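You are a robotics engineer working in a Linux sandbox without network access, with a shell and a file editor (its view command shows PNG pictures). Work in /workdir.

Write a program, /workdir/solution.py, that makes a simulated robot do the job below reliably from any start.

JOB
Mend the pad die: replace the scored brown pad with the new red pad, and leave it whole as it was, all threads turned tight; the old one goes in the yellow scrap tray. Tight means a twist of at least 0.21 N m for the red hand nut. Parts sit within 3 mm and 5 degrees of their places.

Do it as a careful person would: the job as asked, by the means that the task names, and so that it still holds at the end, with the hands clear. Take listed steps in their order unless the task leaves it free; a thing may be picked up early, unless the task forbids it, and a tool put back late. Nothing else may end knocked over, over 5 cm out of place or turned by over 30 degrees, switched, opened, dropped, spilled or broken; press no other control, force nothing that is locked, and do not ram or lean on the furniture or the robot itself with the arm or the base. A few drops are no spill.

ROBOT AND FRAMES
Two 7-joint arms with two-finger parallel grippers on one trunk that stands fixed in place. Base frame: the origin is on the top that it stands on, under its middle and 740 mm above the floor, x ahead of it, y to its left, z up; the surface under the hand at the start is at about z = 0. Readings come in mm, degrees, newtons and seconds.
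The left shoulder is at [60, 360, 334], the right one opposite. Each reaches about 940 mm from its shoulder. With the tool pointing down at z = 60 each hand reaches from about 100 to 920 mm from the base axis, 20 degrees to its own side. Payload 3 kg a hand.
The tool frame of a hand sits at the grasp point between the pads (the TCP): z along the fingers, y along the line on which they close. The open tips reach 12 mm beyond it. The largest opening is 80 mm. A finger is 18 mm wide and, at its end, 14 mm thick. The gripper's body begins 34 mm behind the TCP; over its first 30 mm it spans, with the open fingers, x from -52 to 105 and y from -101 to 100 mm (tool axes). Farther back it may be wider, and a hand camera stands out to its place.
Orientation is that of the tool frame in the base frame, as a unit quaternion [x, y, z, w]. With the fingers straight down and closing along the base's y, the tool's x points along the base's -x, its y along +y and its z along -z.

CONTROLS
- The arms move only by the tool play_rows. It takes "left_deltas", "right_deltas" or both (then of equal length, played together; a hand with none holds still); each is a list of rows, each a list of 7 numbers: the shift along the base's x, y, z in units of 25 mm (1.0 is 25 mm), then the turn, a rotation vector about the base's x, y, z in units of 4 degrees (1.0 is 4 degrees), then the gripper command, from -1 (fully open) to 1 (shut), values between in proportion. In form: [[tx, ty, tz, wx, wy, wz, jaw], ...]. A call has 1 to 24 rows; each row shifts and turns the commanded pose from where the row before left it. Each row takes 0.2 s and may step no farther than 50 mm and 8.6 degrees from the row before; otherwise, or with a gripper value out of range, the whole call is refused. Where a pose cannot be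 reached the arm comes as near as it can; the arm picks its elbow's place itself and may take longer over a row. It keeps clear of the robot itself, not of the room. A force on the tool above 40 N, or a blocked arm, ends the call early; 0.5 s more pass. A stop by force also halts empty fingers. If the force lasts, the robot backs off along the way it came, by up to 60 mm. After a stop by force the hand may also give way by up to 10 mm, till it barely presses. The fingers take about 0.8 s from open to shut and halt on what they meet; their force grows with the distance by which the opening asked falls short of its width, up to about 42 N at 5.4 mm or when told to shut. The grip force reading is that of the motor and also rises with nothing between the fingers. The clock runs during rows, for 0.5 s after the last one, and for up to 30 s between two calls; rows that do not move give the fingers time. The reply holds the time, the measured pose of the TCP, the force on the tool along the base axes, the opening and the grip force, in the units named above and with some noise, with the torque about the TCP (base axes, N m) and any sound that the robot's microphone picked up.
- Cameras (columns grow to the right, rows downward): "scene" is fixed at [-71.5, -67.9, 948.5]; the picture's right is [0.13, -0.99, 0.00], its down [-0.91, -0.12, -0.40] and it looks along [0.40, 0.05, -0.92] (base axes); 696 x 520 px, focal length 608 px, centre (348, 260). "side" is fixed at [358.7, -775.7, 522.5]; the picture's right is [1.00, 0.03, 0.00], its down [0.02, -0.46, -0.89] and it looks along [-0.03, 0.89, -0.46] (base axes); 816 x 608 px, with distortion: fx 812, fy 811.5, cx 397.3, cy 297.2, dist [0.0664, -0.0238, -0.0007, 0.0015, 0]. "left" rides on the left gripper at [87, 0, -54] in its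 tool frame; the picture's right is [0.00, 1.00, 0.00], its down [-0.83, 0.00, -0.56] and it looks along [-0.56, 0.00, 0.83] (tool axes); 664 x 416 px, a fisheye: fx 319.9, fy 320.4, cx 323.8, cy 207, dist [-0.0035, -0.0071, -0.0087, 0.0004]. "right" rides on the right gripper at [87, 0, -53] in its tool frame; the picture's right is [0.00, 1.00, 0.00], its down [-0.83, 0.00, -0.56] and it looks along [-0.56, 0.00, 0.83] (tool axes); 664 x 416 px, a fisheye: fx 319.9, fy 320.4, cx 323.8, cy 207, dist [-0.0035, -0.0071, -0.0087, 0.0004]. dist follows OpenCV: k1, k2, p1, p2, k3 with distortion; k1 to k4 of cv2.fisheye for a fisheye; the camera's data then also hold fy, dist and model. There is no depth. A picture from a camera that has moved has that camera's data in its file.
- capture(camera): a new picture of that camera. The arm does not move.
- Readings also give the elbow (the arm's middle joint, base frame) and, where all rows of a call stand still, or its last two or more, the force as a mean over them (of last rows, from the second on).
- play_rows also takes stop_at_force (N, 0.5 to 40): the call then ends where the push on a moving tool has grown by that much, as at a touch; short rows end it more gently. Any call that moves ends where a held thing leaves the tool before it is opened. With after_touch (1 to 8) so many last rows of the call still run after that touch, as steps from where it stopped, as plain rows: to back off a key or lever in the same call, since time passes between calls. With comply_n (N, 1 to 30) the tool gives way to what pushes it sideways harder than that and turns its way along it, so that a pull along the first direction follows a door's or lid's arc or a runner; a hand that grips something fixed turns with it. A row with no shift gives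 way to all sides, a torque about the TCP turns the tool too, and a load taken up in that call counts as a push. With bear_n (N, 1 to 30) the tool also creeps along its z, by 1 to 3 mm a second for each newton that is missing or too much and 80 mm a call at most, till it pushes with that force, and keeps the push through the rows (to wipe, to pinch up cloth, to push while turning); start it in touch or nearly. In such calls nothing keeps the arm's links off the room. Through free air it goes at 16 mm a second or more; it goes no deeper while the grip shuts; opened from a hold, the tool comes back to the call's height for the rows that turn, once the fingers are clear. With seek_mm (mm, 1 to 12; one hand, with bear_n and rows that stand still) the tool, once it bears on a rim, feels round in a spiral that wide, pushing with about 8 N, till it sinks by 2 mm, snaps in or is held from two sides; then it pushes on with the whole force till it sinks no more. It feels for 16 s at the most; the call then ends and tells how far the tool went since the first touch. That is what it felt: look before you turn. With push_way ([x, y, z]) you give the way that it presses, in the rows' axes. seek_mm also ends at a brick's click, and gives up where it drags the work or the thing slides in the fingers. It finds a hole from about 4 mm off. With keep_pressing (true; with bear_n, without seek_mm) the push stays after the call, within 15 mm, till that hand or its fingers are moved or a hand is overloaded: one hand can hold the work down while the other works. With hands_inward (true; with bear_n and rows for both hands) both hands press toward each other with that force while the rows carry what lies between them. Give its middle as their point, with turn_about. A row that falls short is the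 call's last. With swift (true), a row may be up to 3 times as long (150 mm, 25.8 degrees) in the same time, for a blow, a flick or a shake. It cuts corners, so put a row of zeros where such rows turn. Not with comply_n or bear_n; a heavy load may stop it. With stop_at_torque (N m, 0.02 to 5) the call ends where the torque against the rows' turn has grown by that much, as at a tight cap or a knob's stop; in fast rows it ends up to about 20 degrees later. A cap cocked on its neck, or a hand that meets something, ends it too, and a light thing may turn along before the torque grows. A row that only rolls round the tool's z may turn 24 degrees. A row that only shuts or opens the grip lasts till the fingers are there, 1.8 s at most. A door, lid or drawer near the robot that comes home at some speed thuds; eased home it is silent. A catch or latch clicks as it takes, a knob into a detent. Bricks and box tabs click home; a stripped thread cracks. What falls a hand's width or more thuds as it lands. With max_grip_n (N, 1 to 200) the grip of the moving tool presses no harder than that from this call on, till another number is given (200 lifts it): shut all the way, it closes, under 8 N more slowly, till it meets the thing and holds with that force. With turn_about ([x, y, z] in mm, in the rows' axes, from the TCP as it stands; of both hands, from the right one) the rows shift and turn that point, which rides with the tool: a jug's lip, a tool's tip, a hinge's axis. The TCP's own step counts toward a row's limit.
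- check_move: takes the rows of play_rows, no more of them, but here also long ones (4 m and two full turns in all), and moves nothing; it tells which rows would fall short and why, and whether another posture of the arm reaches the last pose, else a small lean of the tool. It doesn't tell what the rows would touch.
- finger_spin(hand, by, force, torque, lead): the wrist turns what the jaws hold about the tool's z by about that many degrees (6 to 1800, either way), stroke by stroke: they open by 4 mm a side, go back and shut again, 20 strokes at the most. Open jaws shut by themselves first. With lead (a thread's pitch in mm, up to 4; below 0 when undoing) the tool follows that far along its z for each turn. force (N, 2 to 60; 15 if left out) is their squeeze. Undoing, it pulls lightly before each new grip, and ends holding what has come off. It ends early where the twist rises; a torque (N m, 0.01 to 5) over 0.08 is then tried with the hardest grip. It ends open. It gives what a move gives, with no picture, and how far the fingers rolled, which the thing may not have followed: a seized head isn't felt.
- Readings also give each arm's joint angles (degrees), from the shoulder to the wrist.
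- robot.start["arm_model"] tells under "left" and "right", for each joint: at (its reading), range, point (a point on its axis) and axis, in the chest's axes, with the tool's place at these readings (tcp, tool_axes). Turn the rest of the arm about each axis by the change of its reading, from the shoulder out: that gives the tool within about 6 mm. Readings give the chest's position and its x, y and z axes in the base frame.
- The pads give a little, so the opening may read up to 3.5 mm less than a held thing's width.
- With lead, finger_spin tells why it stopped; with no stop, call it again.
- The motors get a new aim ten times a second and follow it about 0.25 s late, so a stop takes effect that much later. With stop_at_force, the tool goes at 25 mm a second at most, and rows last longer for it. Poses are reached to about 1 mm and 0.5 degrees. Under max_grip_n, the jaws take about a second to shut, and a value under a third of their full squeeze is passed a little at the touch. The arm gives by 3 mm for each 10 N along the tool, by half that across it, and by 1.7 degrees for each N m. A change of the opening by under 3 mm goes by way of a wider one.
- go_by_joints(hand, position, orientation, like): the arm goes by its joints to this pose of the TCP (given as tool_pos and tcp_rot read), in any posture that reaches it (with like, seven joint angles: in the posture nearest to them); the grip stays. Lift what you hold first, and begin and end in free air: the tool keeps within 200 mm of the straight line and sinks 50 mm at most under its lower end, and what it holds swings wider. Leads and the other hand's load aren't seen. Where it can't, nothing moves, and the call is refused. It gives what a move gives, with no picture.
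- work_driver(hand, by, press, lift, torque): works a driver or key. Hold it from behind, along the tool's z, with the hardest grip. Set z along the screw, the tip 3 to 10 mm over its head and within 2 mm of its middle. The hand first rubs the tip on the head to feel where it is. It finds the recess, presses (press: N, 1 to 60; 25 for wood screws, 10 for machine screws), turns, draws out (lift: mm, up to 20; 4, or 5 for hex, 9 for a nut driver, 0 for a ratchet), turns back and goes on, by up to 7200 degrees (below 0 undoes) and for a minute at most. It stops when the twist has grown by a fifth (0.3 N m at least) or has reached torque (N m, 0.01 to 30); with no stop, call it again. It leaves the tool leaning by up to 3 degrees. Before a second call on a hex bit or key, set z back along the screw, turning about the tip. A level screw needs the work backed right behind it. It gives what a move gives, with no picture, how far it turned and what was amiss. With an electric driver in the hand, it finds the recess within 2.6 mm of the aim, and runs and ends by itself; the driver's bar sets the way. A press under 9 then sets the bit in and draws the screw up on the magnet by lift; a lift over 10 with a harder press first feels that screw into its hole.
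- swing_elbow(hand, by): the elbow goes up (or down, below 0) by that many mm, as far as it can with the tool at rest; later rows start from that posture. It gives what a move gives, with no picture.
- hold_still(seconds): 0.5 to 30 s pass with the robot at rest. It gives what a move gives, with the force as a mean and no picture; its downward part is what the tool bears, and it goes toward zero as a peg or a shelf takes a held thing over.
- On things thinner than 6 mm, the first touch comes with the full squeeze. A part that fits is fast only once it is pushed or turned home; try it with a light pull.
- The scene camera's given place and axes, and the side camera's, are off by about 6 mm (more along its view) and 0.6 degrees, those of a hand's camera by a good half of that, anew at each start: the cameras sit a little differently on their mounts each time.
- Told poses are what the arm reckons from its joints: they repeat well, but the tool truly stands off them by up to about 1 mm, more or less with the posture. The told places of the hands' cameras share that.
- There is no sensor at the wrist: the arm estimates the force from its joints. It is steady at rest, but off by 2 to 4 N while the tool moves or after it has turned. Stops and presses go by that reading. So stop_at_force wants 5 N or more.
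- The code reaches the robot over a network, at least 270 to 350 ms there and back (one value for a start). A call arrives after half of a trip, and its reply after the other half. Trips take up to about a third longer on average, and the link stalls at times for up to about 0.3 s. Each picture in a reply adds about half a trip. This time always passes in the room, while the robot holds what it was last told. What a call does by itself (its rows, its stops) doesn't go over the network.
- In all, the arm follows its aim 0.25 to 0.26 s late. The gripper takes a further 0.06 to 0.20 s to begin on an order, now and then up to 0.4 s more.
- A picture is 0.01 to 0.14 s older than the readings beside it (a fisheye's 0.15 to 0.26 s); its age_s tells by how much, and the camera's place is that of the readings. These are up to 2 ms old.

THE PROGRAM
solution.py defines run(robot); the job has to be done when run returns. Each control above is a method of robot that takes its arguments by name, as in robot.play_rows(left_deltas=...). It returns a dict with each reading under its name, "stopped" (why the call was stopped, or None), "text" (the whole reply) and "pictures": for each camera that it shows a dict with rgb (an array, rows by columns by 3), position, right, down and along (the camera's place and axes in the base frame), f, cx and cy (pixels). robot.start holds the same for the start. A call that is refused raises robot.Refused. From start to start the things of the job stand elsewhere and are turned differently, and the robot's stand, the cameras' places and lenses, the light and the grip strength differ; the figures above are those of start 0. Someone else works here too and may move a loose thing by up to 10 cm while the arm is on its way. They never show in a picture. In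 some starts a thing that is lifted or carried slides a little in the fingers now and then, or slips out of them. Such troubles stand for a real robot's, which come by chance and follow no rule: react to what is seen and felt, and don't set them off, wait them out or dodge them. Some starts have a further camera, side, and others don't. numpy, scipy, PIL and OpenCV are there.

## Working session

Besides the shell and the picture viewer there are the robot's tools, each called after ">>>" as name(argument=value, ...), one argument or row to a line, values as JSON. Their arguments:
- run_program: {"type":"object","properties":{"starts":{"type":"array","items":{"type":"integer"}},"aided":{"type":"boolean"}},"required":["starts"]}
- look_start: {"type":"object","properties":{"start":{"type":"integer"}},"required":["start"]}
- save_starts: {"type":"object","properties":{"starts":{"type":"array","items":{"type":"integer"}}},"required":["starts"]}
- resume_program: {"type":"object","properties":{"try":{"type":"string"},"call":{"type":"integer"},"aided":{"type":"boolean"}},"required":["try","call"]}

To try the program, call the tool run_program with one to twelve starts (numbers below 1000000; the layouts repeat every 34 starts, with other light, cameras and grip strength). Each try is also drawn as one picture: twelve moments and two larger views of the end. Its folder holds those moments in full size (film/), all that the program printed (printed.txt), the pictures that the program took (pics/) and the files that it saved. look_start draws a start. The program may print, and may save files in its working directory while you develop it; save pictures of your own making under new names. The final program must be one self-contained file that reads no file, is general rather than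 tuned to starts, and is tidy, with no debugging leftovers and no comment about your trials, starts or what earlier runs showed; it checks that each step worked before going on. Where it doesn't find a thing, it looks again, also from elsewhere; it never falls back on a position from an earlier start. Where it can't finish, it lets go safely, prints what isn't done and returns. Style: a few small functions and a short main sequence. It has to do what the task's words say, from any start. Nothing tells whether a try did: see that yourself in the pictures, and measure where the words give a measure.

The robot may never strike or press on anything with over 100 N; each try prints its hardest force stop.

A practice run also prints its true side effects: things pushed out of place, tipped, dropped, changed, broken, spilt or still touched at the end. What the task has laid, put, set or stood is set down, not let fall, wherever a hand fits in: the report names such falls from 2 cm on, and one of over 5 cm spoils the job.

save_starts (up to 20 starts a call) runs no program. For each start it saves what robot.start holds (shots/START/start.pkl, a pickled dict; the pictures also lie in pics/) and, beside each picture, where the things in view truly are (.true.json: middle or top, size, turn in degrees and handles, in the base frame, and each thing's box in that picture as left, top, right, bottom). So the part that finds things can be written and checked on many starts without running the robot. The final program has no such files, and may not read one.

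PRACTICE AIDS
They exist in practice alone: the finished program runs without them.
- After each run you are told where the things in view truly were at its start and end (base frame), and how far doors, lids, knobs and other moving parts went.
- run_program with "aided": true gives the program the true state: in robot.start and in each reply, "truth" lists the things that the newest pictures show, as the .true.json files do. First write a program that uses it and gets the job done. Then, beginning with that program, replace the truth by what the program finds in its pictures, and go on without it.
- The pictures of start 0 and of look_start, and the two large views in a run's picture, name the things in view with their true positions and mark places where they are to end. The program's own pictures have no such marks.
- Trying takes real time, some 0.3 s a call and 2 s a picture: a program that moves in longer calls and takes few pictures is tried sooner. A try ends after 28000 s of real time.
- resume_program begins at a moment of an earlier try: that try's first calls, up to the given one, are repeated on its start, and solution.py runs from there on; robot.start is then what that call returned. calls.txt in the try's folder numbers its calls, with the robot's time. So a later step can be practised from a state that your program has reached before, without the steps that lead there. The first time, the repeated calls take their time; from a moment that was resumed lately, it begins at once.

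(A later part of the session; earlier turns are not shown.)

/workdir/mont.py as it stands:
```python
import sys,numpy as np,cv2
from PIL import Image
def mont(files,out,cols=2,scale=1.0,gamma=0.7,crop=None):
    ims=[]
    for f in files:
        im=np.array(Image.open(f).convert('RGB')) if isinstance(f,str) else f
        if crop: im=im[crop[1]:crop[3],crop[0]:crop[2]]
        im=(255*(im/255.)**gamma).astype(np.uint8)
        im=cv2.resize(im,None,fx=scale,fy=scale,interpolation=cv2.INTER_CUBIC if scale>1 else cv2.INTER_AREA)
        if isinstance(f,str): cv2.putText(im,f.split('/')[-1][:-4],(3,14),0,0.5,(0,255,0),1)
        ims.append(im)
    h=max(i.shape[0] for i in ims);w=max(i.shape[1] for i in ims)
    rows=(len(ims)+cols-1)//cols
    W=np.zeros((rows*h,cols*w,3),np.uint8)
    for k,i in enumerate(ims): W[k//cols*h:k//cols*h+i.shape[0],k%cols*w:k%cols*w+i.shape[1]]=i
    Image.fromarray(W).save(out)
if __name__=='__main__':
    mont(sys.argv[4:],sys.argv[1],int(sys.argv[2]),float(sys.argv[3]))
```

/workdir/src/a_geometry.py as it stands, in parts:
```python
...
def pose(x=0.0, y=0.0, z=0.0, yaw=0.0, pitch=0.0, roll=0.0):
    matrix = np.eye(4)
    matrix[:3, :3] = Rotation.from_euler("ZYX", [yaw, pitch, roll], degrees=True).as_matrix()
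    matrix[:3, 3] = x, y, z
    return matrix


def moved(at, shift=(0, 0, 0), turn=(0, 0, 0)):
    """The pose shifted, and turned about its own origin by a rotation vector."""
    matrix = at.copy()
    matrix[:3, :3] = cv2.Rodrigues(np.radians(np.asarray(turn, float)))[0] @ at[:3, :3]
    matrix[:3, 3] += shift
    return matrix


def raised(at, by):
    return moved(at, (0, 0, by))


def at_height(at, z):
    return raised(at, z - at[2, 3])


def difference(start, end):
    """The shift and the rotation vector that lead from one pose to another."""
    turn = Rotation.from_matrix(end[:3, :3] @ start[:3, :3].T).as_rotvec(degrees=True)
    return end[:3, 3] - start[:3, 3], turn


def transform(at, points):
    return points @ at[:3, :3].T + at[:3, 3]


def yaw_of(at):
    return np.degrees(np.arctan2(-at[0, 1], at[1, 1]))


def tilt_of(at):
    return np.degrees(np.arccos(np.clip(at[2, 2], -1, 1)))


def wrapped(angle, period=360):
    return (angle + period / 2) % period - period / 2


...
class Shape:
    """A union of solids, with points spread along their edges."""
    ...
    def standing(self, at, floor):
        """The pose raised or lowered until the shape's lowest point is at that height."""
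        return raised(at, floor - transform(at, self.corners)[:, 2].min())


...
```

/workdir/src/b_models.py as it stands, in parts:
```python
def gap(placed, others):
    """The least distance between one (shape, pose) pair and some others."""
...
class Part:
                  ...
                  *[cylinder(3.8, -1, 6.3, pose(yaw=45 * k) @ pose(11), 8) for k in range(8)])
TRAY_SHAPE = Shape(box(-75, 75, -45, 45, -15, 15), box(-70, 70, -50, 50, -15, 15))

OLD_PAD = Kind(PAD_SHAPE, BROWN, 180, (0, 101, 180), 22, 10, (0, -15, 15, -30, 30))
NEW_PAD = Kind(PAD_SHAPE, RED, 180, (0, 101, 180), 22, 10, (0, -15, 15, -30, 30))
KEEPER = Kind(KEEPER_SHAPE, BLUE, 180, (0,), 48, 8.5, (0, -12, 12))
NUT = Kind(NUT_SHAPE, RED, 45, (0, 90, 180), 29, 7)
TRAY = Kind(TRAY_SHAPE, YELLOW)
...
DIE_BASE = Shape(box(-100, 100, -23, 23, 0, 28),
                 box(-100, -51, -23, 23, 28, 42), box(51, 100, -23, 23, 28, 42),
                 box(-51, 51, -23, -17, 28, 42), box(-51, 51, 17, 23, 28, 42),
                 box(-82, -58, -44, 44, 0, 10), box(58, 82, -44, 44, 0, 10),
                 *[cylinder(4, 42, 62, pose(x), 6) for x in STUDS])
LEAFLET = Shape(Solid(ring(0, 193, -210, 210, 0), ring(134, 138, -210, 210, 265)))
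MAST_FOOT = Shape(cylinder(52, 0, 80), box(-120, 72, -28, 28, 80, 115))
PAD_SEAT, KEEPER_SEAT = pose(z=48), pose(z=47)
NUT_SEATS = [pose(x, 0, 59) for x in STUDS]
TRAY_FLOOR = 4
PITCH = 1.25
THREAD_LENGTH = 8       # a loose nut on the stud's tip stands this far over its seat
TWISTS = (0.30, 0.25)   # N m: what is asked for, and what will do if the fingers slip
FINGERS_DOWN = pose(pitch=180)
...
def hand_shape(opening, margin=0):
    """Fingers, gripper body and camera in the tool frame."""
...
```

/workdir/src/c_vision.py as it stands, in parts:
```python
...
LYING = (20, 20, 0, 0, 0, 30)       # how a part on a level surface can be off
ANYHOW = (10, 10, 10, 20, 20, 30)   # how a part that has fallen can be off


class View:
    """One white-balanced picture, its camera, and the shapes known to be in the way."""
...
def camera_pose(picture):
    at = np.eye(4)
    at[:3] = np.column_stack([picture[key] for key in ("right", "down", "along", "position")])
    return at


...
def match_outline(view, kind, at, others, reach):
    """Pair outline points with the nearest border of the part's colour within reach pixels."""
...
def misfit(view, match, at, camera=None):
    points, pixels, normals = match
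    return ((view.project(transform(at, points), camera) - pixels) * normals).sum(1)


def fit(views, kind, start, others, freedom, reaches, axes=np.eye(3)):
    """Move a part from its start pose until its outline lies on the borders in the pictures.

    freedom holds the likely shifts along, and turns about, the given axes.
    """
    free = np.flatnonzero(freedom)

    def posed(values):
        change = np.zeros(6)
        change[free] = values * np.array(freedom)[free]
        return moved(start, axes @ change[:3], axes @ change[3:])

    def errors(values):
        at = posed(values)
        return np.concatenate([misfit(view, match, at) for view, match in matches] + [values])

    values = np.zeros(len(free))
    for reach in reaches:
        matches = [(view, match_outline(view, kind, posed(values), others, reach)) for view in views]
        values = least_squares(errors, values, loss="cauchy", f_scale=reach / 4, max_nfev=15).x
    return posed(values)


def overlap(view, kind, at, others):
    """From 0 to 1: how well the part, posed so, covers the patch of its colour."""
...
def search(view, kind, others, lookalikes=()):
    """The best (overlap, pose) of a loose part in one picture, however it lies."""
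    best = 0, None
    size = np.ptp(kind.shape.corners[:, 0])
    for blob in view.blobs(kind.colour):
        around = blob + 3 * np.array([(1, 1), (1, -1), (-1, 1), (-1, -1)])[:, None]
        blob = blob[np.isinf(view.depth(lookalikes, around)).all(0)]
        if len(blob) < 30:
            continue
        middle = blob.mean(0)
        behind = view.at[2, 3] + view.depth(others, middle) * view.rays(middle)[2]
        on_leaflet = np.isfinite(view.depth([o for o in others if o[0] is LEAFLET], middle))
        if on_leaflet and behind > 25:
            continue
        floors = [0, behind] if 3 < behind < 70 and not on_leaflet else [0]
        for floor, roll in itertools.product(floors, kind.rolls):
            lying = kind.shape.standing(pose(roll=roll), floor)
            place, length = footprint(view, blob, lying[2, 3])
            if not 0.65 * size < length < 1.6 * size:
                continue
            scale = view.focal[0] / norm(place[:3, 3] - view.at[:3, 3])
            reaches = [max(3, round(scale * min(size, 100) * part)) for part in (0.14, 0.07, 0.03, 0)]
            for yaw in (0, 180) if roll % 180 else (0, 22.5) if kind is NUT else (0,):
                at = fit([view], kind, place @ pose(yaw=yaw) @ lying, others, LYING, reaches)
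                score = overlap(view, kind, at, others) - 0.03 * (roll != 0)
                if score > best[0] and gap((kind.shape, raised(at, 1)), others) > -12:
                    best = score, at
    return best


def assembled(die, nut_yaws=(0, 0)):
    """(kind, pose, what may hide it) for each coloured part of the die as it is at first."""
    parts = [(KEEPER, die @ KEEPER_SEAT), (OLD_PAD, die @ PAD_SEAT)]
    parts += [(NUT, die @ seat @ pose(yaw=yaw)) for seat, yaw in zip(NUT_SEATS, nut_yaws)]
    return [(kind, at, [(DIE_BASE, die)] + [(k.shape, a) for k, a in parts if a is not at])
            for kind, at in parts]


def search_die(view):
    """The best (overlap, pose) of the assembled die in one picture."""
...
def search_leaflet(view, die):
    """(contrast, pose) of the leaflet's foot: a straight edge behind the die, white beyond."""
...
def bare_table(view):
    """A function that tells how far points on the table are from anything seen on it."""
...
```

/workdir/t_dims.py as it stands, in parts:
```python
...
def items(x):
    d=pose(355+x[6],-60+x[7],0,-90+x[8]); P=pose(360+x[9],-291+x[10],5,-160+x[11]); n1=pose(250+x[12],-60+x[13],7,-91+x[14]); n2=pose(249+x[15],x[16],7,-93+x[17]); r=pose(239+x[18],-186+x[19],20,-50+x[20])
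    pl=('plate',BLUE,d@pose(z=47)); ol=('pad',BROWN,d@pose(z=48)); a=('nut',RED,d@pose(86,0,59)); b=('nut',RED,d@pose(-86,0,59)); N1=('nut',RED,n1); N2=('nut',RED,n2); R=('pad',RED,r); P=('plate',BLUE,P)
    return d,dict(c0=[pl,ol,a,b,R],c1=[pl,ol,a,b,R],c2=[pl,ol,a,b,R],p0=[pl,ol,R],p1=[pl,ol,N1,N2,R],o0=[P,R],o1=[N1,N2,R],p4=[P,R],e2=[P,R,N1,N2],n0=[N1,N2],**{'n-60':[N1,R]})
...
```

```bash
cd /workdir && cat > src/d_arm.py <<'E'


# ---------------------------------------------------------------- an arm

class Trouble(Exception):
    """A step did not work out."""


class Arm:
    """One arm: its readings, what it holds, and its simple moves."""

    def __init__(self, robot, side):
        self.robot, self.side, self.sign = robot, side, 1 if side == "left" else -1
        self.shoulder = np.array(robot.start["arm_model"][side]["point"][0][:2])
        self.rest = pose(320, 370 * self.sign, 520, -90 * self.sign) @ FINGERS_DOWN
        self.offset = np.zeros(3)           # from its told places to those that both arms share
        self.jaw = -1
        self.load = self.grasp = None       # the part held, and the tool's pose in its frame
        self.read(robot.start)
        self.mounting = inv(self.tool) @ camera_pose(robot.start["pictures"][side])

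    def read(self, reply):
        self.tool = pose(*reply[f"{self.side}_tool_pos"] + self.offset)
        self.tool[:3, :3] = Rotation.from_quat(reply[f"{self.side}_tcp_rot"]).as_matrix()
        self.opening = reply[f"{self.side}_opening"]
        self.joints = reply[f"{self.side}_joint angles"]
        if self.load:
            self.load.at = self.tool @ inv(self.grasp)

    def view(self):
        picture = self.robot.capture(camera=self.side)["pictures"][self.side]
        hand = hand_shape(round(self.opening)), self.tool
        return View(picture, self.tool @ self.mounting, [hand])

    def wrist(self, at):
        """For a tool pose: the wrist's reach, its turn from mid-range, and the unwrapped yaw."""
        x, y = transform(at, np.array([0, 0, -207]))[:2] - self.shoulder
        middle = np.degrees(np.arctan2(y, x)) - 45 * self.sign
        turn = wrapped(yaw_of(at) - middle)
        return np.hypot(x, y), turn, middle + turn

    def strain(self, at):
        reach, turn, _ = self.wrist(at)
        return ((reach - 550) / 130) ** 4 + (turn / 80) ** 4

    def over(self, point, turn=0):
        """The tool pointing down at a point, the wrist turned so far from mid-range."""
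        return pose(*point, turn - self.wrist(pose(*point) @ FINGERS_DOWN)[1]) @ FINGERS_DOWN

    def way(self, start, end, step=36, swing=8):
        """Poses that lead from one pose to another, the way round that the wrist allows."""
        first, last = self.wrist(start)[2], self.wrist(end)[2]
        start, end = moved(start, turn=(0, 0, -first)), moved(end, turn=(0, 0, -last))
        shift, lean = difference(start, end)
        count = int(max(norm(shift) / step, (abs(last - first) + norm(lean)) / swing)) + 1
        return [moved(moved(start, shift * k, lean * k), turn=(0, 0, first + (last - first) * k))
                for k in np.linspace(0, 1, count + 1)[1:]]

    def rows(self, corners, **pace):
        """The rows through some poses, with a short halt at each."""
        poses = [self.tool]
        for corner in corners:
            poses += self.way(poses[-1], corner, **pace) + [corner]
        return self.rows_along(poses[1:])

    def rows_along(self, poses):
        poses = [moved(at, at[:3, 3].round(1) - at[:3, 3]) for at in [self.tool] + poses]
        return [[*(shift / 25).tolist(), *(turn / 4).tolist(), self.jaw]
                for shift, turn in map(difference, poses, poses[1:])]

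    def can_reach(self, *corners):
        rows = [row for row in self.rows(corners, step=1000, swing=100) if norm(row[:6]) > 1e-3]
        return not rows or "fall short" not in self.robot.check_move(
            **{f"{self.side}_deltas": rows})["text"]

    def play(self, rows, **options):
        """Play rows; True if one of the options ended them early."""
        for first in range(0, len(rows), 24):
            reply = self.robot.play_rows(**{f"{self.side}_deltas": rows[first:first + 24]}, **options)
            self.read(reply)
            stopped = reply["stopped"] or ""
            if self.load and ("left the tool" in stopped or self.opening < 4):
                part, self.load = self.load, None
                raise Trouble(f"the {part.name} left the fingers")
            if "out of reach" in reply["text"] or stopped and not options:
                raise Trouble(f"the {self.side} arm stopped short: {stopped or 'out of reach'}")
            if stopped:
                return True
        return False

    def go(self, *corners):
        self.play(self.rows(corners, step=24 if self.load else 44))

    def feel_to(self, at):
        """Move slowly and stop at a touch; True if there was one."""
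        return self.play(self.rows([at], step=4), stop_at_force=6)

    def set_jaws(self, opening):
        self.jaw = 1 - min(opening, 80) / 40
        self.play([[0] * 6 + [self.jaw]] * 2)

    def roll(self, angle, rise=0, **options):
        """Turn quickly about the upright tool's own axis."""
        count = int(abs(angle) / 23) + 1
        row = [0, 0, rise / count / 25, 0, 0, angle / count / 4, self.jaw]
        return self.play([[0] * 6 + [self.jaw]] + [row] * count, **options)
E
cat > src/e_bench.py <<'E'


# ---------------------------------------------------------------- what is where

SAFE_HEIGHT = 320       # a hand up here is over everything on the table
LOOKOUTS = [(330, 150), (420, -100), (230, -200)]   # for the left hand; mirrored for the right


class Bench:
    """The arms, and what is known of the things in front of them."""

    def __init__(self, robot):
        self.robot = robot
        self.arms = [Arm(robot, "left"), Arm(robot, "right")]
        self.keeper, self.tray = Part("keeper plate", KEEPER), Part("scrap tray", TRAY)
        self.old_pad, self.new_pad = Part("brown pad", OLD_PAD), Part("red pad", NEW_PAD)
        self.nuts = [Part("right nut", NUT), Part("left nut", NUT)]
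        self.parts = [self.keeper, self.old_pad, *self.nuts, self.new_pad, self.tray]
        self.die = self.leaflet = self.room = None
        self.scene_correction = np.eye(4)

    def placed(self, without=None):
        """(shape, pose) of everything whose place is known."""
        things = [(MAST_FOOT, np.eye(4)), (DIE_BASE, self.die), (LEAFLET, self.leaflet)]
        things += [(part.kind.shape, part.at) for part in self.parts if part is not without]
        return [(shape, at) for shape, at in things if at is not None]

    def travel(self, arm, end):
        """Take a hand up, across at the lowest height that is clear, and down to a pose."""
        others, height = self.placed(arm.load), max(arm.tool[2, 3], end[2, 3])
        carried = [(hand_shape(round(arm.opening)), np.eye(4))]
        if arm.load:
            carried.append((arm.load.kind.shape, inv(arm.grasp)))
        for height in [*np.arange(height, SAFE_HEIGHT, 15), SAFE_HEIGHT]:
            corners = [at_height(at, max(at[2, 3], height)) for at in (arm.tool, end)]
            if all(gap((shape, at @ inside), others) > 10
                   for at in arm.way(*corners, step=20) for shape, inside in carried):
                break
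        arm.go(*corners, end)

    def park(self):
        for arm in self.arms:
            if norm(difference(arm.tool, arm.rest)[0]) > 20:
                self.travel(arm, arm.rest)
                if abs(arm.joints[2]) > 30:
                    arm.read(self.robot.go_by_joints(
                        hand=arm.side, position=arm.rest[:3, 3].tolist(),
                        orientation=Rotation.from_matrix(arm.rest[:3, :3]).as_quat().tolist(),
                        like=[0, -30, 0, 125, 0, 85, -90]))

    def overview(self):
        self.park()
        picture = self.robot.capture(camera="scene")["pictures"]["scene"]
        return View(picture, self.scene_correction @ camera_pose(picture))

    def lookouts(self):
        """Pictures of the table from the hands, each from another place."""
        for arm in self.arms:
            self.park()
            for x, y in LOOKOUTS:
                self.travel(arm, pose(x, y * arm.sign, SAFE_HEIGHT, -70 * arm.sign) @ FINGERS_DOWN)
                yield arm.view()

    def seen_at(self, part, view):
        """Where a picture shows a part, or None. It is sought first where it was."""
        kind, others, best = part.kind, self.placed(part), (0, None)
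        if part.at is not None:
            at = fit([view], kind, part.at, others, LYING, reaches(view, part.at, 9))
            best = overlap(view, kind, at, others), at
        if best[0] < 0.85:
            lookalikes = [(other.kind.shape, other.at) for other in self.parts if other is not part
                          and other.at is not None and other.kind.colour == kind.colour]
            best = max(best, search(view, kind, others, lookalikes), key=lambda found: found[0])
        return best[1] if best[0] > 0.65 else None

    def survey(self, *wanted):
        """Look over the table for what has moved, and hunt for any wanted part that is missing."""
        view = self.overview()
        contrast, leaflet = search_leaflet(view, self.die)
        if contrast > 0.3 or self.leaflet is None:
            self.leaflet = leaflet
        self.room = bare_table(view)
        for part in self.parts[::-1]:
            if part.at is None or not self.on_die(part):
                at = self.seen_at(part, view)
                if part.at is None or at is not None and not near(at, part.at, 10, 25):
                    part.at = at
        for part in wanted:
            if part.at is None:
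                sightings = (self.seen_at(part, view) for view in self.lookouts())
                part.at = next((at for at in sightings if at is not None), None)
            if part.at is None:
                raise Trouble(f"the {part.name} is nowhere to be seen")

    def on_die(self, part):
        seats = [PAD_SEAT, KEEPER_SEAT] + NUT_SEATS
        return any(near(part.at, self.die @ seat, THREAD_LENGTH + 3, 180) for seat in seats)


def near(at, other, distance, angle):
    shift, turn = difference(at, other)
    return norm(shift) <= distance and norm(turn) <= angle


def calibrate(views, die):
    """Fit the die's place and the correction of a hand camera's mounting to each other."""

    def unpack(values):
        return (moved(np.eye(4), values[:3], values[3:6]),
                die @ pose(values[6], values[7], 0, values[8]), values[9:])

    def errors(values):
        correction, *state = unpack(values)
        parts = assembled(*state)
        return np.concatenate([misfit(view, match, parts[k][1], camera @ correction)
                               for view, camera, k, match in matches] + [values / 5])

    cameras, values = [view.at for view in views], np.zeros(11)
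    for reach in (22, 14, 8, 4, 3):
        correction, *state = unpack(values)
        matches = []
        for view, camera in zip(views, cameras):
            view.at = camera @ correction
            matches += [(view, camera, k, match_outline(view, *part, reach))
                        for k, part in enumerate(assembled(*state))]
        values = least_squares(errors, values, loss="cauchy", f_scale=reach / 5, max_nfev=20).x
    left_over = abs(errors(values))
    if len(left_over) < 100 * len(views) or np.median(left_over) > 0.8:
        raise Trouble("the close pictures of the die do not agree")
    return unpack(values)


def find_die(bench):
    """Find the die, and set every camera right by it."""
    overview = bench.overview()
    for view in itertools.chain([overview], bench.lookouts()):
        score, rough = search_die(view)
        if score > 0.55:
            break
    else:
        raise Trouble("the die is nowhere to be seen")
    bench.die, bench.leaflet = rough, search_leaflet(view, rough)[1]
    for arm in bench.arms:
        bench.park()
        views = []
        for turn in (-100, 0, 100):
            bench.travel(arm, arm.over(bench.die[:3, 3] + (0, 0, 135), turn * arm.sign))
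            views.append(arm.view())
        score, die = max(map(search_die, views), key=lambda found: found[0])
        if score < 0.5:
            raise Trouble("the die is not under the hand")
        correction, die, nut_yaws = calibrate(views, die)
        arm.mounting = arm.mounting @ correction
        if arm is bench.arms[0]:
            bench.die = die
        arm.offset = arm.offset + difference(die, bench.die)[0]
    for part, (_, at, _) in zip(bench.parts, assembled(bench.die, nut_yaws)):
        part.at = at
    if view is overview:
        bench.scene_correction = bench.die @ inv(rough)
    bench.leaflet = bench.die @ inv(rough) @ bench.leaflet
E
cat > src/f_handling.py <<'E'


# ---------------------------------------------------------------- picking up and setting down

LOOK_HEIGHT = 60        # of the hand over its grasp when it looks at a part
LIFT = 40               # of a held part over its place


def grasps(kind):
    """(cost, tool pose in the part's frame) for the ways to hold a part."""
    ways = itertools.product(kind.grip_shifts, np.arange(0, 360, kind.period), (0, -15, 15, -30, 30))
    return [((shift / 10) ** 2 + (lean / 7) ** 2,
             pose(shift, 0, kind.grip_height, turn, lean) @ FINGERS_DOWN) for shift, turn, lean in ways]


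def alike(kind, at, cost=0):
    """(cost, pose) for a goal, and for the goals turned from it that look the same."""
    return [(cost * (turn > 0), at @ pose(yaw=turn)) for turn in np.arange(0, 360, kind.period)]


def free_spots(bench, part):
    """(cost, pose) for places on the bare table where a part can wait."""
    spots, shape = [], part.kind.shape
    for x, y, turn in itertools.product(np.arange(140, bench.die[0, 3] + 80, 35),
                                        bench.die[1, 3] + np.arange(-280, 281, 40), (0, 90, 180, 270)):
        at = shape.standing(pose(x, y, yaw=yaw_of(bench.die) + turn), 0)
        room = bench.room(transform(at, shape.points)).min()
        if room > 20:
            spots.append((norm(at[:2, 3] - part.at[:2, 3]) / 60 + (max(70 - room, 0) / 20) ** 2, at))
    return spots


def finger_opening(bench, part, tool, tight=False):
    """How wide to open round a part at this tool pose; None if the hand doesn't fit there."""
    for margin, extra in [(8, 20), (8, 14), (2, 14), (2, 8)][:4 if tight else 2]:
        hand = hand_shape(part.kind.width + extra, margin)
        if transform(tool, hand.corners)[:, 2].min() > 0 and gap((hand, tool), bench.placed(part)) > 0:
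            return part.kind.width + extra
    return None


def choose(bench, part, goals, arms):
    """The easiest (arm, grasp, goal) that is clear and in reach; a held part keeps its grasp."""
    held = arms[0].load is part
    holds = [(0, arms[0].grasp)] if held else grasps(part.kind)
    options = []
    for arm, (hold_cost, grasp) in itertools.product(arms, holds):
        cost = hold_cost + arm.strain(part.at @ grasp)
        options += [(cost + goal_cost + arm.strain(goal @ grasp), arm, grasp, goal)
                    for goal_cost, goal in goals]
    options = [(cost + 12 * tight, tight, *rest) for cost, *rest in options for tight in (False, True)]
    verdicts = {}

    def works(arm, at, grasp, tight):
        key = arm, id(at), id(grasp), tight
        if key not in verdicts:
            tool = at @ grasp
            verdicts[key] = finger_opening(bench, part, tool, tight) and arm.can_reach(
                at_height(tool, np.clip(arm.tool[2, 3], tool[2, 3] + LOOK_HEIGHT, SAFE_HEIGHT)), tool)
        return verdicts[key]

    for cost, tight, arm, grasp, goal in sorted(options, key=lambda option: option[0]):
        if (held or cost < 80 and works(arm, part.at, grasp, tight)) and works(arm, goal, grasp, tight):
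            return arm, grasp, goal
    raise Trouble(f"no hand has a clear way with the {part.name}")


def look_at(bench, part, view):
    part.at = bench.seen_at(part, view)
    if part.at is None:
        raise Trouble(f"the {part.name} is not where it was")


def reach_for(bench, part, goals):
    """Bring open fingers round a part, following it if it has moved; gives arm and grasp."""
    arms = bench.arms
    for _ in range(4):
        arm, grasp, _ = choose(bench, part, goals(), arms)
        arms, planned = [arm], part.at
        arm.jaw = 1 - finger_opening(bench, part, planned @ grasp, tight=True) / 40
        bench.travel(arm, raised(planned @ grasp, LOOK_HEIGHT))
        look_at(bench, part, arm.view())
        if near(part.at, planned, 4, 4 if part.kind is not NUT else 25):
            touched = arm.feel_to(part.at @ grasp)
            seen = bench.seen_at(part, arm.view())
            if not touched and seen is not None and near(seen, part.at, 2.5, 25):
                return arm, grasp
            arm.go(raised(arm.tool, LOOK_HEIGHT))
    raise Trouble(f"the fingers did not get round the {part.name}")


def check_hold(bench, arm, view):
    """See how the held part sits in the fingers now."""
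    part, others = arm.load, bench.placed(arm.load)
    part.at = fit([view], part.kind, part.at, others, SLIDING, (24, 12, 6, 3), arm.tool[:3, :3])
    arm.grasp = inv(part.at) @ arm.tool


def pick_up(bench, part, goals):
    arm, grasp = reach_for(bench, part, goals)
    if part.kind is NUT and bench.on_die(part):
        unscrew(bench, arm, part)
    arm.set_jaws(0)
    if abs(arm.opening - part.kind.width) > 4:
        raise Trouble(f"the fingers closed to {arm.opening} mm on the {part.name}")
    arm.load, arm.grasp = part, grasp
    if arm.play(arm.rows([raised(arm.tool, LIFT)], step=5), stop_at_force=20):
        raise Trouble(f"the {part.name} sticks")
    check_hold(bench, arm, arm.view())
    return arm


def lower(bench, arm, goals):
    """Carry the held part to one of its goals and lower it until it rests there."""
    part = arm.load
    for _ in range(5):
        goal = choose(bench, part, goals(), [arm])[2]
        bench.travel(arm, raised(goal @ arm.grasp, LIFT))
        check_hold(bench, arm, arm.view())
        arm.go(raised(goal @ arm.grasp, LIFT - 8))
        arm.feel_to(raised(goal @ arm.grasp, -1))
        if part.at[2, 3] - goal[2, 3] > 3 and part.kind is not NUT:
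            arm.play([[0] * 6 + [arm.jaw]] * 2, bear_n=8, seek_mm=4)
        if abs(part.at[2, 3] - goal[2, 3]) < 3:
            return
        arm.go(at_height(arm.tool, (goal @ arm.grasp)[2, 3] + LIFT))
    raise Trouble(f"the {part.name} does not go down into its place")


def let_go(bench, arm):
    """Open the fingers, rise, and see where the part has stayed."""
    part, arm.load = arm.load, None
    arm.set_jaws(arm.opening + 12)
    arm.go(raised(arm.tool, LOOK_HEIGHT))
    look_at(bench, part, arm.view())


def transfer(bench, part, goals):
    arm = pick_up(bench, part, goals)
    lower(bench, arm, goals)
    let_go(bench, arm)


# ---------------------------------------------------------------- the nuts

STROKE = 180
STROKE_RISE = PITCH * STROKE / 360


def seat_under(bench, nut):
    return min((bench.die @ seat for seat in NUT_SEATS), key=lambda at: norm(difference(at, nut.at)[0]))


def regrip(arm, seat, height, turn):
    """Open the fingers and turn them round a nut that stands so high over its seat."""
    tool = arm.over(seat[:3, 3] + (0, 0, height + NUT.grip_height), turn)
    arm.jaw = 1 - (NUT.width + 11) / 40
    shift, angle = difference(arm.tool, tool)[0], turn - arm.wrist(arm.tool)[1]
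    lean = difference(moved(arm.tool, turn=(0, 0, angle)), tool)[1]
    count = int(abs(angle) / 23) + 1
    arm.play([[0] * 6 + [arm.jaw]] + [[0, 0, 0, 0, 0, angle / count / 4, arm.jaw]] * count)
    if not near(arm.tool, tool, 0.8, 0.7):
        arm.go(tool)
    arm.jaw = 1


def thread_holds(arm):
    """Pull lightly at the gripped nut; if it holds, the hand is eased back."""
    before = arm.tool[2, 3]
    arm.play([[0, 0, 1.5 / 25, 0, 0, 0, 1]] * 2 + [[0] * 6 + [1]])
    holds = arm.tool[2, 3] - before < 2
    if holds:
        arm.play([[0, 0, -3 / 25, 0, 0, 0, 1]])
    return holds


def unscrew(bench, arm, nut):
    """Turn a nut up its stud until it comes free in the fingers."""
    seat = seat_under(bench, nut)
    height = nut.at[2, 3] - seat[2, 3]
    for _ in range(24):
        regrip(arm, seat, height, -STROKE / 2)
        arm.roll(STROKE, STROKE_RISE)
        height = min(height + STROKE_RISE, THREAD_LENGTH)
        nut.at = raised(seat, height)
        if height == THREAD_LENGTH and not thread_holds(arm):
            return
    raise Trouble(f"the {nut.name} does not come off")


def screw_down(bench, arm, nut):
    """Start the held nut on its stud and run it down to just over its seat."""
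    seat, height = seat_under(bench, nut), THREAD_LENGTH
    arm.roll(STROKE / 2 - arm.wrist(arm.tool)[1])
    arm.load = None
    for stroke in range(11):
        if stroke:
            regrip(arm, seat, height, STROKE / 2)
        arm.roll(-STROKE, -STROKE_RISE)
        height -= STROKE_RISE
        nut.at = raised(seat, height)
        if stroke == 1 and not thread_holds(arm):
            arm.load = nut
            raise Trouble(f"the {nut.name} has not caught the thread")


def tighten(bench, arm, nut):
    seat = seat_under(bench, nut)
    for twist in (TWISTS[0],) * 2 + (TWISTS[1],) * 2:
        regrip(arm, seat, 0, STROKE / 2)
        reply = arm.robot.finger_spin(hand=arm.side, by=360, force=25, torque=twist, lead=PITCH)
        arm.read(reply)
        arm.jaw = 1 - arm.opening / 40
        if "torque asked for" in (reply["stopped"] or ""):
            nut.at = seat
            arm.go(raised(arm.tool, LOOK_HEIGHT))
            arm.view()
            return
    raise Trouble(f"the {nut.name} does not get tight")
E
cat > src/g_job.py <<'E'


# ---------------------------------------------------------------- the job

def set_aside(bench, part):
    bench.survey(part)
    transfer(bench, part, lambda: free_spots(bench, part))


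def scrap(bench, pad):
    bench.survey(pad, bench.tray)
    transfer(bench, pad, lambda: alike(pad.kind, pad.kind.shape.standing(bench.tray.at, TRAY_FLOOR)))


def install(bench, part, seat):
    bench.survey(part)
    transfer(bench, part, lambda: alike(part.kind, bench.die @ seat, 20 * (part.kind is KEEPER)))


def fasten(bench, nut, seat):
    bench.survey(nut)
    goals = lambda: alike(NUT, raised(bench.die @ seat, THREAD_LENGTH))
    arm = pick_up(bench, nut, goals)
    lower(bench, arm, goals)
    screw_down(bench, arm, nut)
    tighten(bench, arm, nut)


def free_hands(bench):
    """Set down whatever is held, and open the fingers."""
    for arm in bench.arms:
        if arm.load:
            lower(bench, arm, lambda: free_spots(bench, arm.load))
            let_go(bench, arm)
        elif arm.jaw == 1:
            arm.set_jaws(arm.opening + 12)


def succeeds(bench, step, *things):
    for _ in range(5):
        try:
            free_hands(bench)
            step(bench, *things)
            return True
        except (Trouble, bench.robot.Refused) as trouble:
            print(f"Trouble: {trouble}.")
    return False


def run(robot):
    bench = Bench(robot)
    steps = [("find the die", find_die),
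             *[(f"take off the {nut.name}", set_aside, nut) for nut in bench.nuts],
             ("take off the keeper plate", set_aside, bench.keeper),
             ("lay the brown pad in the tray", scrap, bench.old_pad),
             ("put in the red pad", install, bench.new_pad, PAD_SEAT),
             ("put on the keeper plate", install, bench.keeper, KEEPER_SEAT),
             *[(f"screw the {nut.name} tight", fasten, nut, seat)
               for nut, seat in zip(bench.nuts, NUT_SEATS)]]
    while steps and succeeds(bench, *steps[0][1:]):
        steps.pop(0)
    succeeds(bench, Bench.park)
    print("Not done: " + "; ".join(step[0] for step in steps) if steps else "The die is mended.")
E
python - <<'E'
import re
p='/workdir/src/c_vision.py'; s=open(p).read()
s=s.replace('''ANYHOW = (10, 10, 10, 20, 20, 30)   # how a part that has fallen can be off
''','''SLIDING = (3, 0, 3, 0, 8, 0)        # how a part between the fingers can, in the tool's axes
ANYHOW = (10, 10, 10, 20, 20, 30)   # how a part that has fallen can be off
''')
s=s.replace('''            scale = view.focal[0] / norm(place[:3, 3] - view.at[:3, 3])
            reaches = [max(3, round(scale * min(size, 100) * part)) for part in (0.14, 0.07, 0.03, 0)]
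''','''            steps = reaches(view, place, 0.14 * min(size, 100))
''').replace("@ lying, others, LYING, reaches)","@ lying, others, LYING, steps)")
s=s.replace('''def fit(views''','''def reaches(view, at, doubt):
    """Narrowing search widths, in pixels, for a part whose place is in doubt by so much."""
    pixels = doubt * view.focal[0] / norm(at[:3, 3] - view.at[:3, 3])
    return [max(3, round(pixels * share)) for share in (1, 0.5, 0.22, 0)]


def fit(views''')
open(p,'w').write(s)
p='/workdir/src/b_models.py'; s=open(p).read()
s=s.replace("TRAY_SHAPE = Shape(box(-75, 75, -45, 45, -15, 15), box(-70, 70, -50, 50, -15, 15))",
'''TRAY_SHAPE = Shape(box(-75, -72, -48, 48, -15, 15), box(72, 75, -48, 48, -15, 15),
                   box(-73, 73, -50, -47, -15, 15), box(-73, 73, 47, 50, -15, 15),
                   box(-73, 73, -48, 48, -15, -11))''')
s=s.replace("22, 10, (0, -15","22, 13, (0, -15").replace("(0, 90, 180), 29, 7)","(0, 90, 180), 29, 7.5)").replace("48, 8.5,","48, 9,")
open(p,'w').write(s)
E
cat > src/z_dev.py <<'E'


# ================= development hooks
import pickle as _pk, time as _time, os as _os, traceback as _tb
np.set_printoptions(suppress=True, precision=1, linewidth=200)
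_LOG = open(globals().get('_LOGNAME', 'log.txt'), 'w'); _CALLS = []; _TRUTH = []
def _log(*a): print(*a, file=_LOG, flush=True)
_print = print
def print(*a, **k):
    _print(*a, **k)
    if 'file' not in k: _print('PRINT', *a, file=_LOG, flush=True)
def _P(at): return 'None' if at is None else '%s y%.1f t%.1f' % (at[:3, 3].round(1), yaw_of(at), tilt_of(at))
def _strip(r): return {**r, 'pictures': {c: {k: v for k, v in p.items() if k != 'rgb'} for c, p in r.get('pictures', {}).items()}}
_NAMES = {'keeper plate': 'keeper plate', 'scrap tray': 'yellow scrap tray', 'brown pad': 'scored brown pad', 'red pad': 'new red pad', 'left nut': 'red hand nut', 'right nut': 'red hand nut'}
def _true(part, at):
    c = [t for t in _TRUTH if t['name'] == _NAMES[part.name] and 'centre' in t]
    if not c: return ''
    if at is None: return ' TRUE ' + str([(t['centre'], t['yaw'], t['tilt']) for t in c])
    t = min(c, key=lambda t: norm(t['centre'] - at[:3, 3]))
    return ' ERR %s y%.1f truetilt %s' % ((at[:3, 3] - t['centre']).round(1), wrapped(yaw_of(at) - t['yaw'], part.kind.period), t['tilt'])
class _Proxy:
    def __init__(s, robot, replay=None, upto=0):
        s.r = robot; s.Refused = robot.Refused; s.dir = replay; s.upto = upto
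        s.old = _pk.load(open(replay + '/calls.pkl', 'rb')) if replay else None
        s.start = s.old[0][2] if replay else robot.start
        _CALLS.append(('start', {}, _strip(s.start)))
    def __getattr__(s, name):
        def call(**k):
            n = len(_CALLS)
            if s.old and n <= s.upto:
                nm, kk, r = s.old[n]
                assert nm == name, ('replay differs', n, nm, name)
                if isinstance(r, dict):
                    for c, p in r.get('pictures', {}).items():
                        p.setdefault('file', '%s/pics/%03d_%s.png' % (s.dir, n, c)); p['rgb'] = cv2.imread(p['file'])[..., ::-1]
            else:
                try: r = getattr(s.r, name)(**k)
                except s.Refused as e: r = str(e)
            if isinstance(r, str):
                _CALLS.append((name, k, r)); _log(n, name, 'REFUSED', r); raise s.Refused(r)
            _CALLS.append((name, k, _strip(r)))
            if 'truth' in r: _TRUTH[:] = r['truth']
            sides = [k['hand']] if 'hand' in k else [x for x in ('left', 'right') if x + '_deltas' in k]
            if name == 'capture': _log(n, 'capture', k['camera'])
            elif name == 'check_move': _log(n, 'check', sides, r['text'][:200])
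            else:
              for d in sides:
                R = (Rotation.from_quat(r[d + '_tcp_rot']) * Rotation.from_quat([0, 1, 0, 0])).as_euler('ZYX', degrees=True)
                extra = [l[:200] for l in r['text'].split('\n') if not l.startswith(('left_', 'right_', 't:', 'chest', 'right joints', 'left joints'))]
                _log(n, 't%.0f' % r['t'], name[:6], d[0], len(k.get(d + '_deltas', [])), {a: b for a, b in k.items() if not isinstance(b, (list, str))} or '', np.array(r[d + '_tool_pos']), R.round(1), 'o', r[d + '_opening'], 'F', np.array(r[d + '_contact_force']).round().astype(int), 'q', np.array(r[d + '_joint angles']).round().astype(int), extra or '')
            return r
        return call
def _wrap(owner, name, after=None, before=None):
    f = getattr(owner, name, None) if owner else globals().get(name)
    if f is None: return
    def g(*a, **k):
        if before: before(*a, **k)
        t = _time.process_time(); r = f(*a, **k); t = _time.process_time() - t
        if after: _log('     ', name, after(r, *a, **k), '(%.1fs)' % t)
        return r
    setattr(owner, name, g) if owner else globals().__setitem__(name, g)
_wrap(Bench, 'seen_at', lambda r, b, p, v, *a, **k: '%s %s ov %.2f%s' % (p.name, _P(r), 0 if r is None else overlap(v, p.kind, r, b.placed(p)), _true(p, r)))
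_wrap(None, 'calibrate', lambda r, *a: 'corr %s %s die %s nuts %s' % (*difference(np.eye(4), r[0]), _P(r[1]), r[2]))
_wrap(None, 'search_leaflet', lambda r, *a: '%.2f %s' % (r[0], _P(r[1])))
_wrap(None, 'choose', lambda r, b, p, *a, **k: 'None' if r is None else '%s %s grasp %s goal %s' % (p.name, r[0].side, _P(r[1] @ FINGERS_DOWN), _P(r[2])))
_wrap(None, 'check_hold', lambda r, b, a, v, *x: '%s in tool %s ov %.2f%s' % (a.load.name, _P(FINGERS_DOWN @ inv(a.grasp)), overlap(v, a.load.kind, a.load.at, b.placed(a.load)), _true(a.load, a.load.at)))
_wrap(None, 'succeeds', lambda r, *a: r, lambda b, s, *t: _log('=====', s.__name__, [getattr(x, 'name', '') for x in t]))
_run = run
def run(robot):
    try: _run(_Proxy(robot, *globals().get('_REPLAY', ())))
    except Exception: print(_tb.format_exc())
    finally:
        if '_LOGNAME' not in globals(): _pk.dump(_CALLS, open('calls.pkl', 'wb'))
E
cat > build.py <<'E'
"""python build.py [dev [rundir upto]]"""
import sys,glob,os
files=sorted(glob.glob('/workdir/src/[a-y]_*.py'))
s=''.join(open(f).read() for f in files)
if len(sys.argv)>1:
    if len(sys.argv)>2: s+='\n_REPLAY=(%r,%d)\n'%(os.path.abspath(sys.argv[2]),int(sys.argv[3]))
    s+=open('/workdir/src/z_dev.py').read()
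open('/workdir/solution.py','w').write(s); compile(s,'s','exec'); print(len(s.split('\n')),'lines')
E
cat > replay.py <<'E'
"""offline replay: python replay.py rundir  -> /tmp/log.txt"""
import sys,glob,os
class R:
    class Refused(Exception): pass
_LOGNAME='/tmp/log.txt'; _REPLAY=(sys.argv[1],int(sys.argv[2]) if len(sys.argv)>2 else 10**6)
for f in sorted(glob.glob('/workdir/src/[a-z]_*.py')): exec(compile(open(f).read(),f,'exec'))
run(R())
E
python build.py dev; python -m pyflakes solution.py 2>&1 | head
```

```text
1099 lines
python3.13: No module named pyflakes
```

>>> run_program(
  starts=[0],
  aided=true,
)

```text
start 0: the program ran to its end; ended at 21 s after 9 calls; force stops 0; side effects: none; picture: runs/013_start0/film.png
truly, at the start (base frame, mm): new red pad middle [239.0, -186.0, 20.0], turned -50.0 degrees; keeper plate middle [355.0, -60.0, 47.0], turned -90.0 degrees; red hand nut middle [355.0, 26.0, 59.0], turned -90.0 degrees; red hand nut middle [355.0, -146.0, 59.0], turned -90.0 degrees; scored brown pad middle [355.0, -60.0, 48.0], turned -90.0 degrees; yellow scrap tray top [365.0, 165.0, 4.0], turned -90.0 degrees; pad die leaflet middle [572.0, -153.0, 133.0], turned -103.0 degrees; yellow scrap tray middle [365.0, 165.0, 15.0], turned -90.0 degrees; blue banded die middle [250.0, -430.0, 32.0], turned -90.0 degrees; green banded die middle [250.0, -506.0, 32.0], turned -90.0 degrees
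truly, at the end (base frame, mm): new red pad middle [239.0, -186.0, 20.0], turned -50.0 degrees; keeper plate middle [355.0, -60.0, 47.0], turned -90.0 degrees; red hand nut middle [355.0, 26.0, 59.0], turned -90.0 degrees; red hand nut middle [355.0, -146.0, 59.0], turned -90.0 degrees; scored brown pad middle [355.0, -60.0, 48.0], turned -90.0 degrees; yellow scrap tray top [365.0, 165.0, 4.0], turned -90.0 degrees
Trouble: the left arm stopped short: stopped in row 13 (left hand): the arm was blocked (forearm on something outside); the commanded pose is now the measured one.
Trouble: the left arm stopped short: stopped in row 5 (left hand): the arm was blocked (forearm on something outside); the commanded pose is now the measured one.
Trouble: the left arm stopped short: stopped in row 6 (left hand): the arm was blocked (forearm on something outside); the commanded pose is now the measured one.
Trouble: the left arm stopped short: stopped in row 4 (left hand): the arm was blocked (forearm on something outside); the commanded pose is now the measured one.
Trouble: the left arm stopped short: stopped in row 4 (left hand): the arm was blocked (forearm on something outside); the commanded pose is now the measured one.
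Not done: find the die; take off the right nut; take off the left nut; take off the keeper plate; lay the brown pad in the tray; put in the red pad; put on the keeper plate; screw the right nut tight; screw the left nut tight
```

```bash
cd /workdir && cut -c1-260 runs/013_start0/log.txt; wc -l src/*
```

```text
===== find_die []
1 t4 play_r l 17  [373.4 320.6 464.7] [-65.7  -0.4   0.2] o 80.0 F [ 1  2 -1] q [ 17 -45  -7 139  -5  86 -53] ['the left forearm leant on something, up to 46 N', 'hardest press of base, trunk or arm so far: 45 N', 'stops so far: 1', 'stopped in row 13 (left ha
PRINT Trouble: the left arm stopped short: stopped in row 13 (left hand): the arm was blocked (forearm on something outside); the commanded pose is now the measured one.
2 t7 play_r l 9  [356.5 335.3 482.3] [-73.6  -0.4   0.3] o 80.0 F [ 3  4 -1] q [ 15 -48  -7 138  -5  89 -63] ['the left forearm leant on something, up to 43 N', 'hardest press of base, trunk or arm so far: 45 N', 'stops so far: 2', 'stopped in row 5 (left hand
PRINT Trouble: the left arm stopped short: stopped in row 5 (left hand): the arm was blocked (forearm on something outside); the commanded pose is now the measured one.
3 t10 play_r l 8  [336.8 354.5 502.3] [-82.7  -0.4   0.5] o 80.0 F [ 3  3 -2] q [ 14 -51  -7 136  -6  94 -74] ['the left forearm leant on something, up to 29 N', 'hardest press of base, trunk or arm so far: 45 N', 'stops so far: 3', 'stopped in row 6 (left han
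PRINT Trouble: the left arm stopped short: stopped in row 6 (left hand): the arm was blocked (forearm on something outside); the commanded pose is now the measured one.
4 t12 play_r l 6  [319.1 370.  520. ] [-89.8  -0.2   0.2] o 80.0 F [ 3  3 -1] q [ 15 -53  -9 134  -8  98 -81] ['hardest press of base, trunk or arm so far: 45 N', 'stops so far: 3']
5 t16 play_r r 17  [ 320.1 -370.2  520. ] [90.2 -0.1  0.1] o 80.0 F [ 2  1 -5] q [ 21 -54 -12 134 -10  99 -78] ['hardest press of base, trunk or arm so far: 45 N', 'stops so far: 3']
6 capture scene
      search_leaflet 0.35 [ 487.1 -122.2    0. ] y-13.0 t0.0 (0.5s)
7 t18 play_r l 23  [320.1 363.7 516.6] [-91.8   0.    0.2] o 80.0 F [ 3  5 -3] q [ 16 -53  -9 135  -7  98 -82] ['the left forearm leant on something, up to 23 N', 'hardest press of base, trunk or arm so far: 45 N', 'stops so far: 4', 'stopped in row 4 (left ha
PRINT Trouble: the left arm stopped short: stopped in row 4 (left hand): the arm was blocked (forearm on something outside); the commanded pose is now the measured one.
8 capture scene
      search_leaflet 0.36 [ 487.2 -122.3    0. ] y-13.0 t0.0 (0.5s)
9 t21 play_r l 23  [319.7 362.2 515.5] [-92.3   0.1   0.2] o 80.0 F [ 3  5 -2] q [ 16 -53  -9 135  -7  98 -82] ['the left forearm leant on something, up to 59 N', 'hardest press of base, trunk or arm so far: 54 N', 'stops so far: 5', 'stopped in row 4 (left ha
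PRINT Trouble: the left arm stopped short: stopped in row 4 (left hand): the arm was blocked (forearm on something outside); the commanded pose is now the measured one.
      succeeds False (1.3s)
===== park []
      succeeds True (0.0s)
PRINT Not done: find the die; take off the right nut; take off the left nut; take off the keeper plate; lay the brown pad in the tray; put in the red pad; put on the keeper plate; screw the right nut tight; screw the left nut tight
  126 src/a_geometry.py
   83 src/b_models.py
  267 src/c_vision.py
  106 src/d_arm.py
  161 src/e_bench.py
  219 src/f_handling.py
   63 src/g_job.py
   73 src/z_dev.py
 1098 total
```

View /workdir/runs/013_start0/film.png

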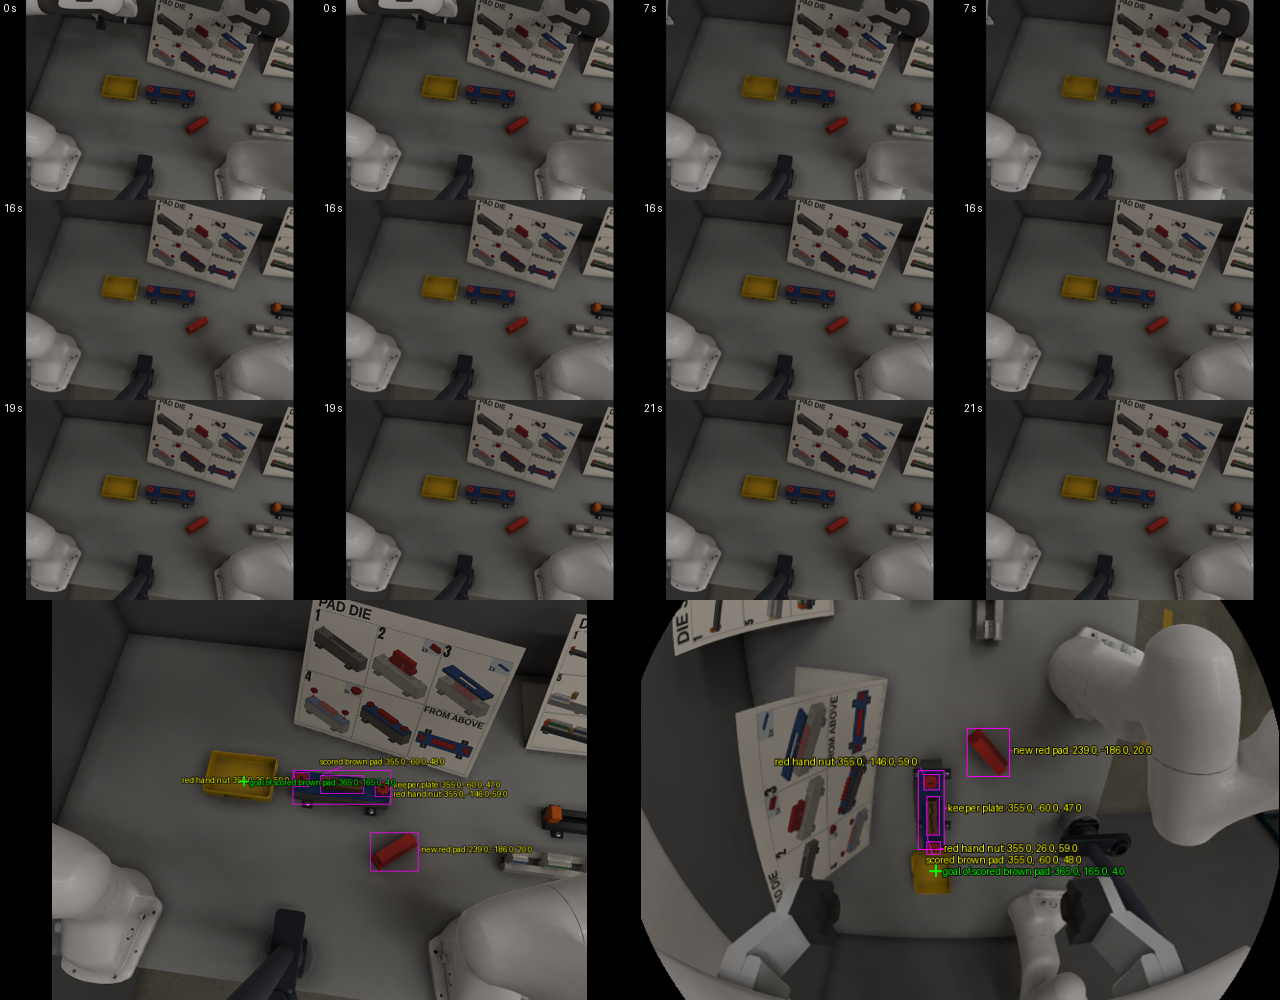

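```bash
cd /workdir && python mont.py pics/a.png 3 0.75 shots/0/pics/*side.png shots/1/pics/*side.png shots/3/pics/*side.png shots/12/pics/*side.png shots/17/pics/*side.png shots/26/pics/*side.png; ls runs/013_start0/film; grep -n "leant" runs/013_start0/log.txt | cut -c1-600 | head -2
```

```text
00_0s.png
01_0s.png
02_7s.png
03_7s.png
04_16s.png
05_16s.png
06_16s.png
07_16s.png
08_19s.png
09_19s.png
10_21s.png
11_21s.png
2:1 t4 play_r l 17  [373.4 320.6 464.7] [-65.7  -0.4   0.2] o 80.0 F [ 1  2 -1] q [ 17 -45  -7 139  -5  86 -53] ['the left forearm leant on something, up to 46 N', 'hardest press of base, trunk or arm so far: 45 N', 'stops so far: 1', 'stopped in row 13 (left hand): the arm was blocked (forearm on something outside); the commanded pose is now the measured one']
4:2 t7 play_r l 9  [356.5 335.3 482.3] [-73.6  -0.4   0.3] o 80.0 F [ 3  4 -1] q [ 15 -48  -7 138  -5  89 -63] ['the left forearm leant on something, up to 43 N', 'hardest press of base, trunk or arm so far: 45 N', 'stops so far: 2', 'stopped in row 5 (left hand): the arm was blocked (forearm on something outside); the commanded pose is now the measured one']
```

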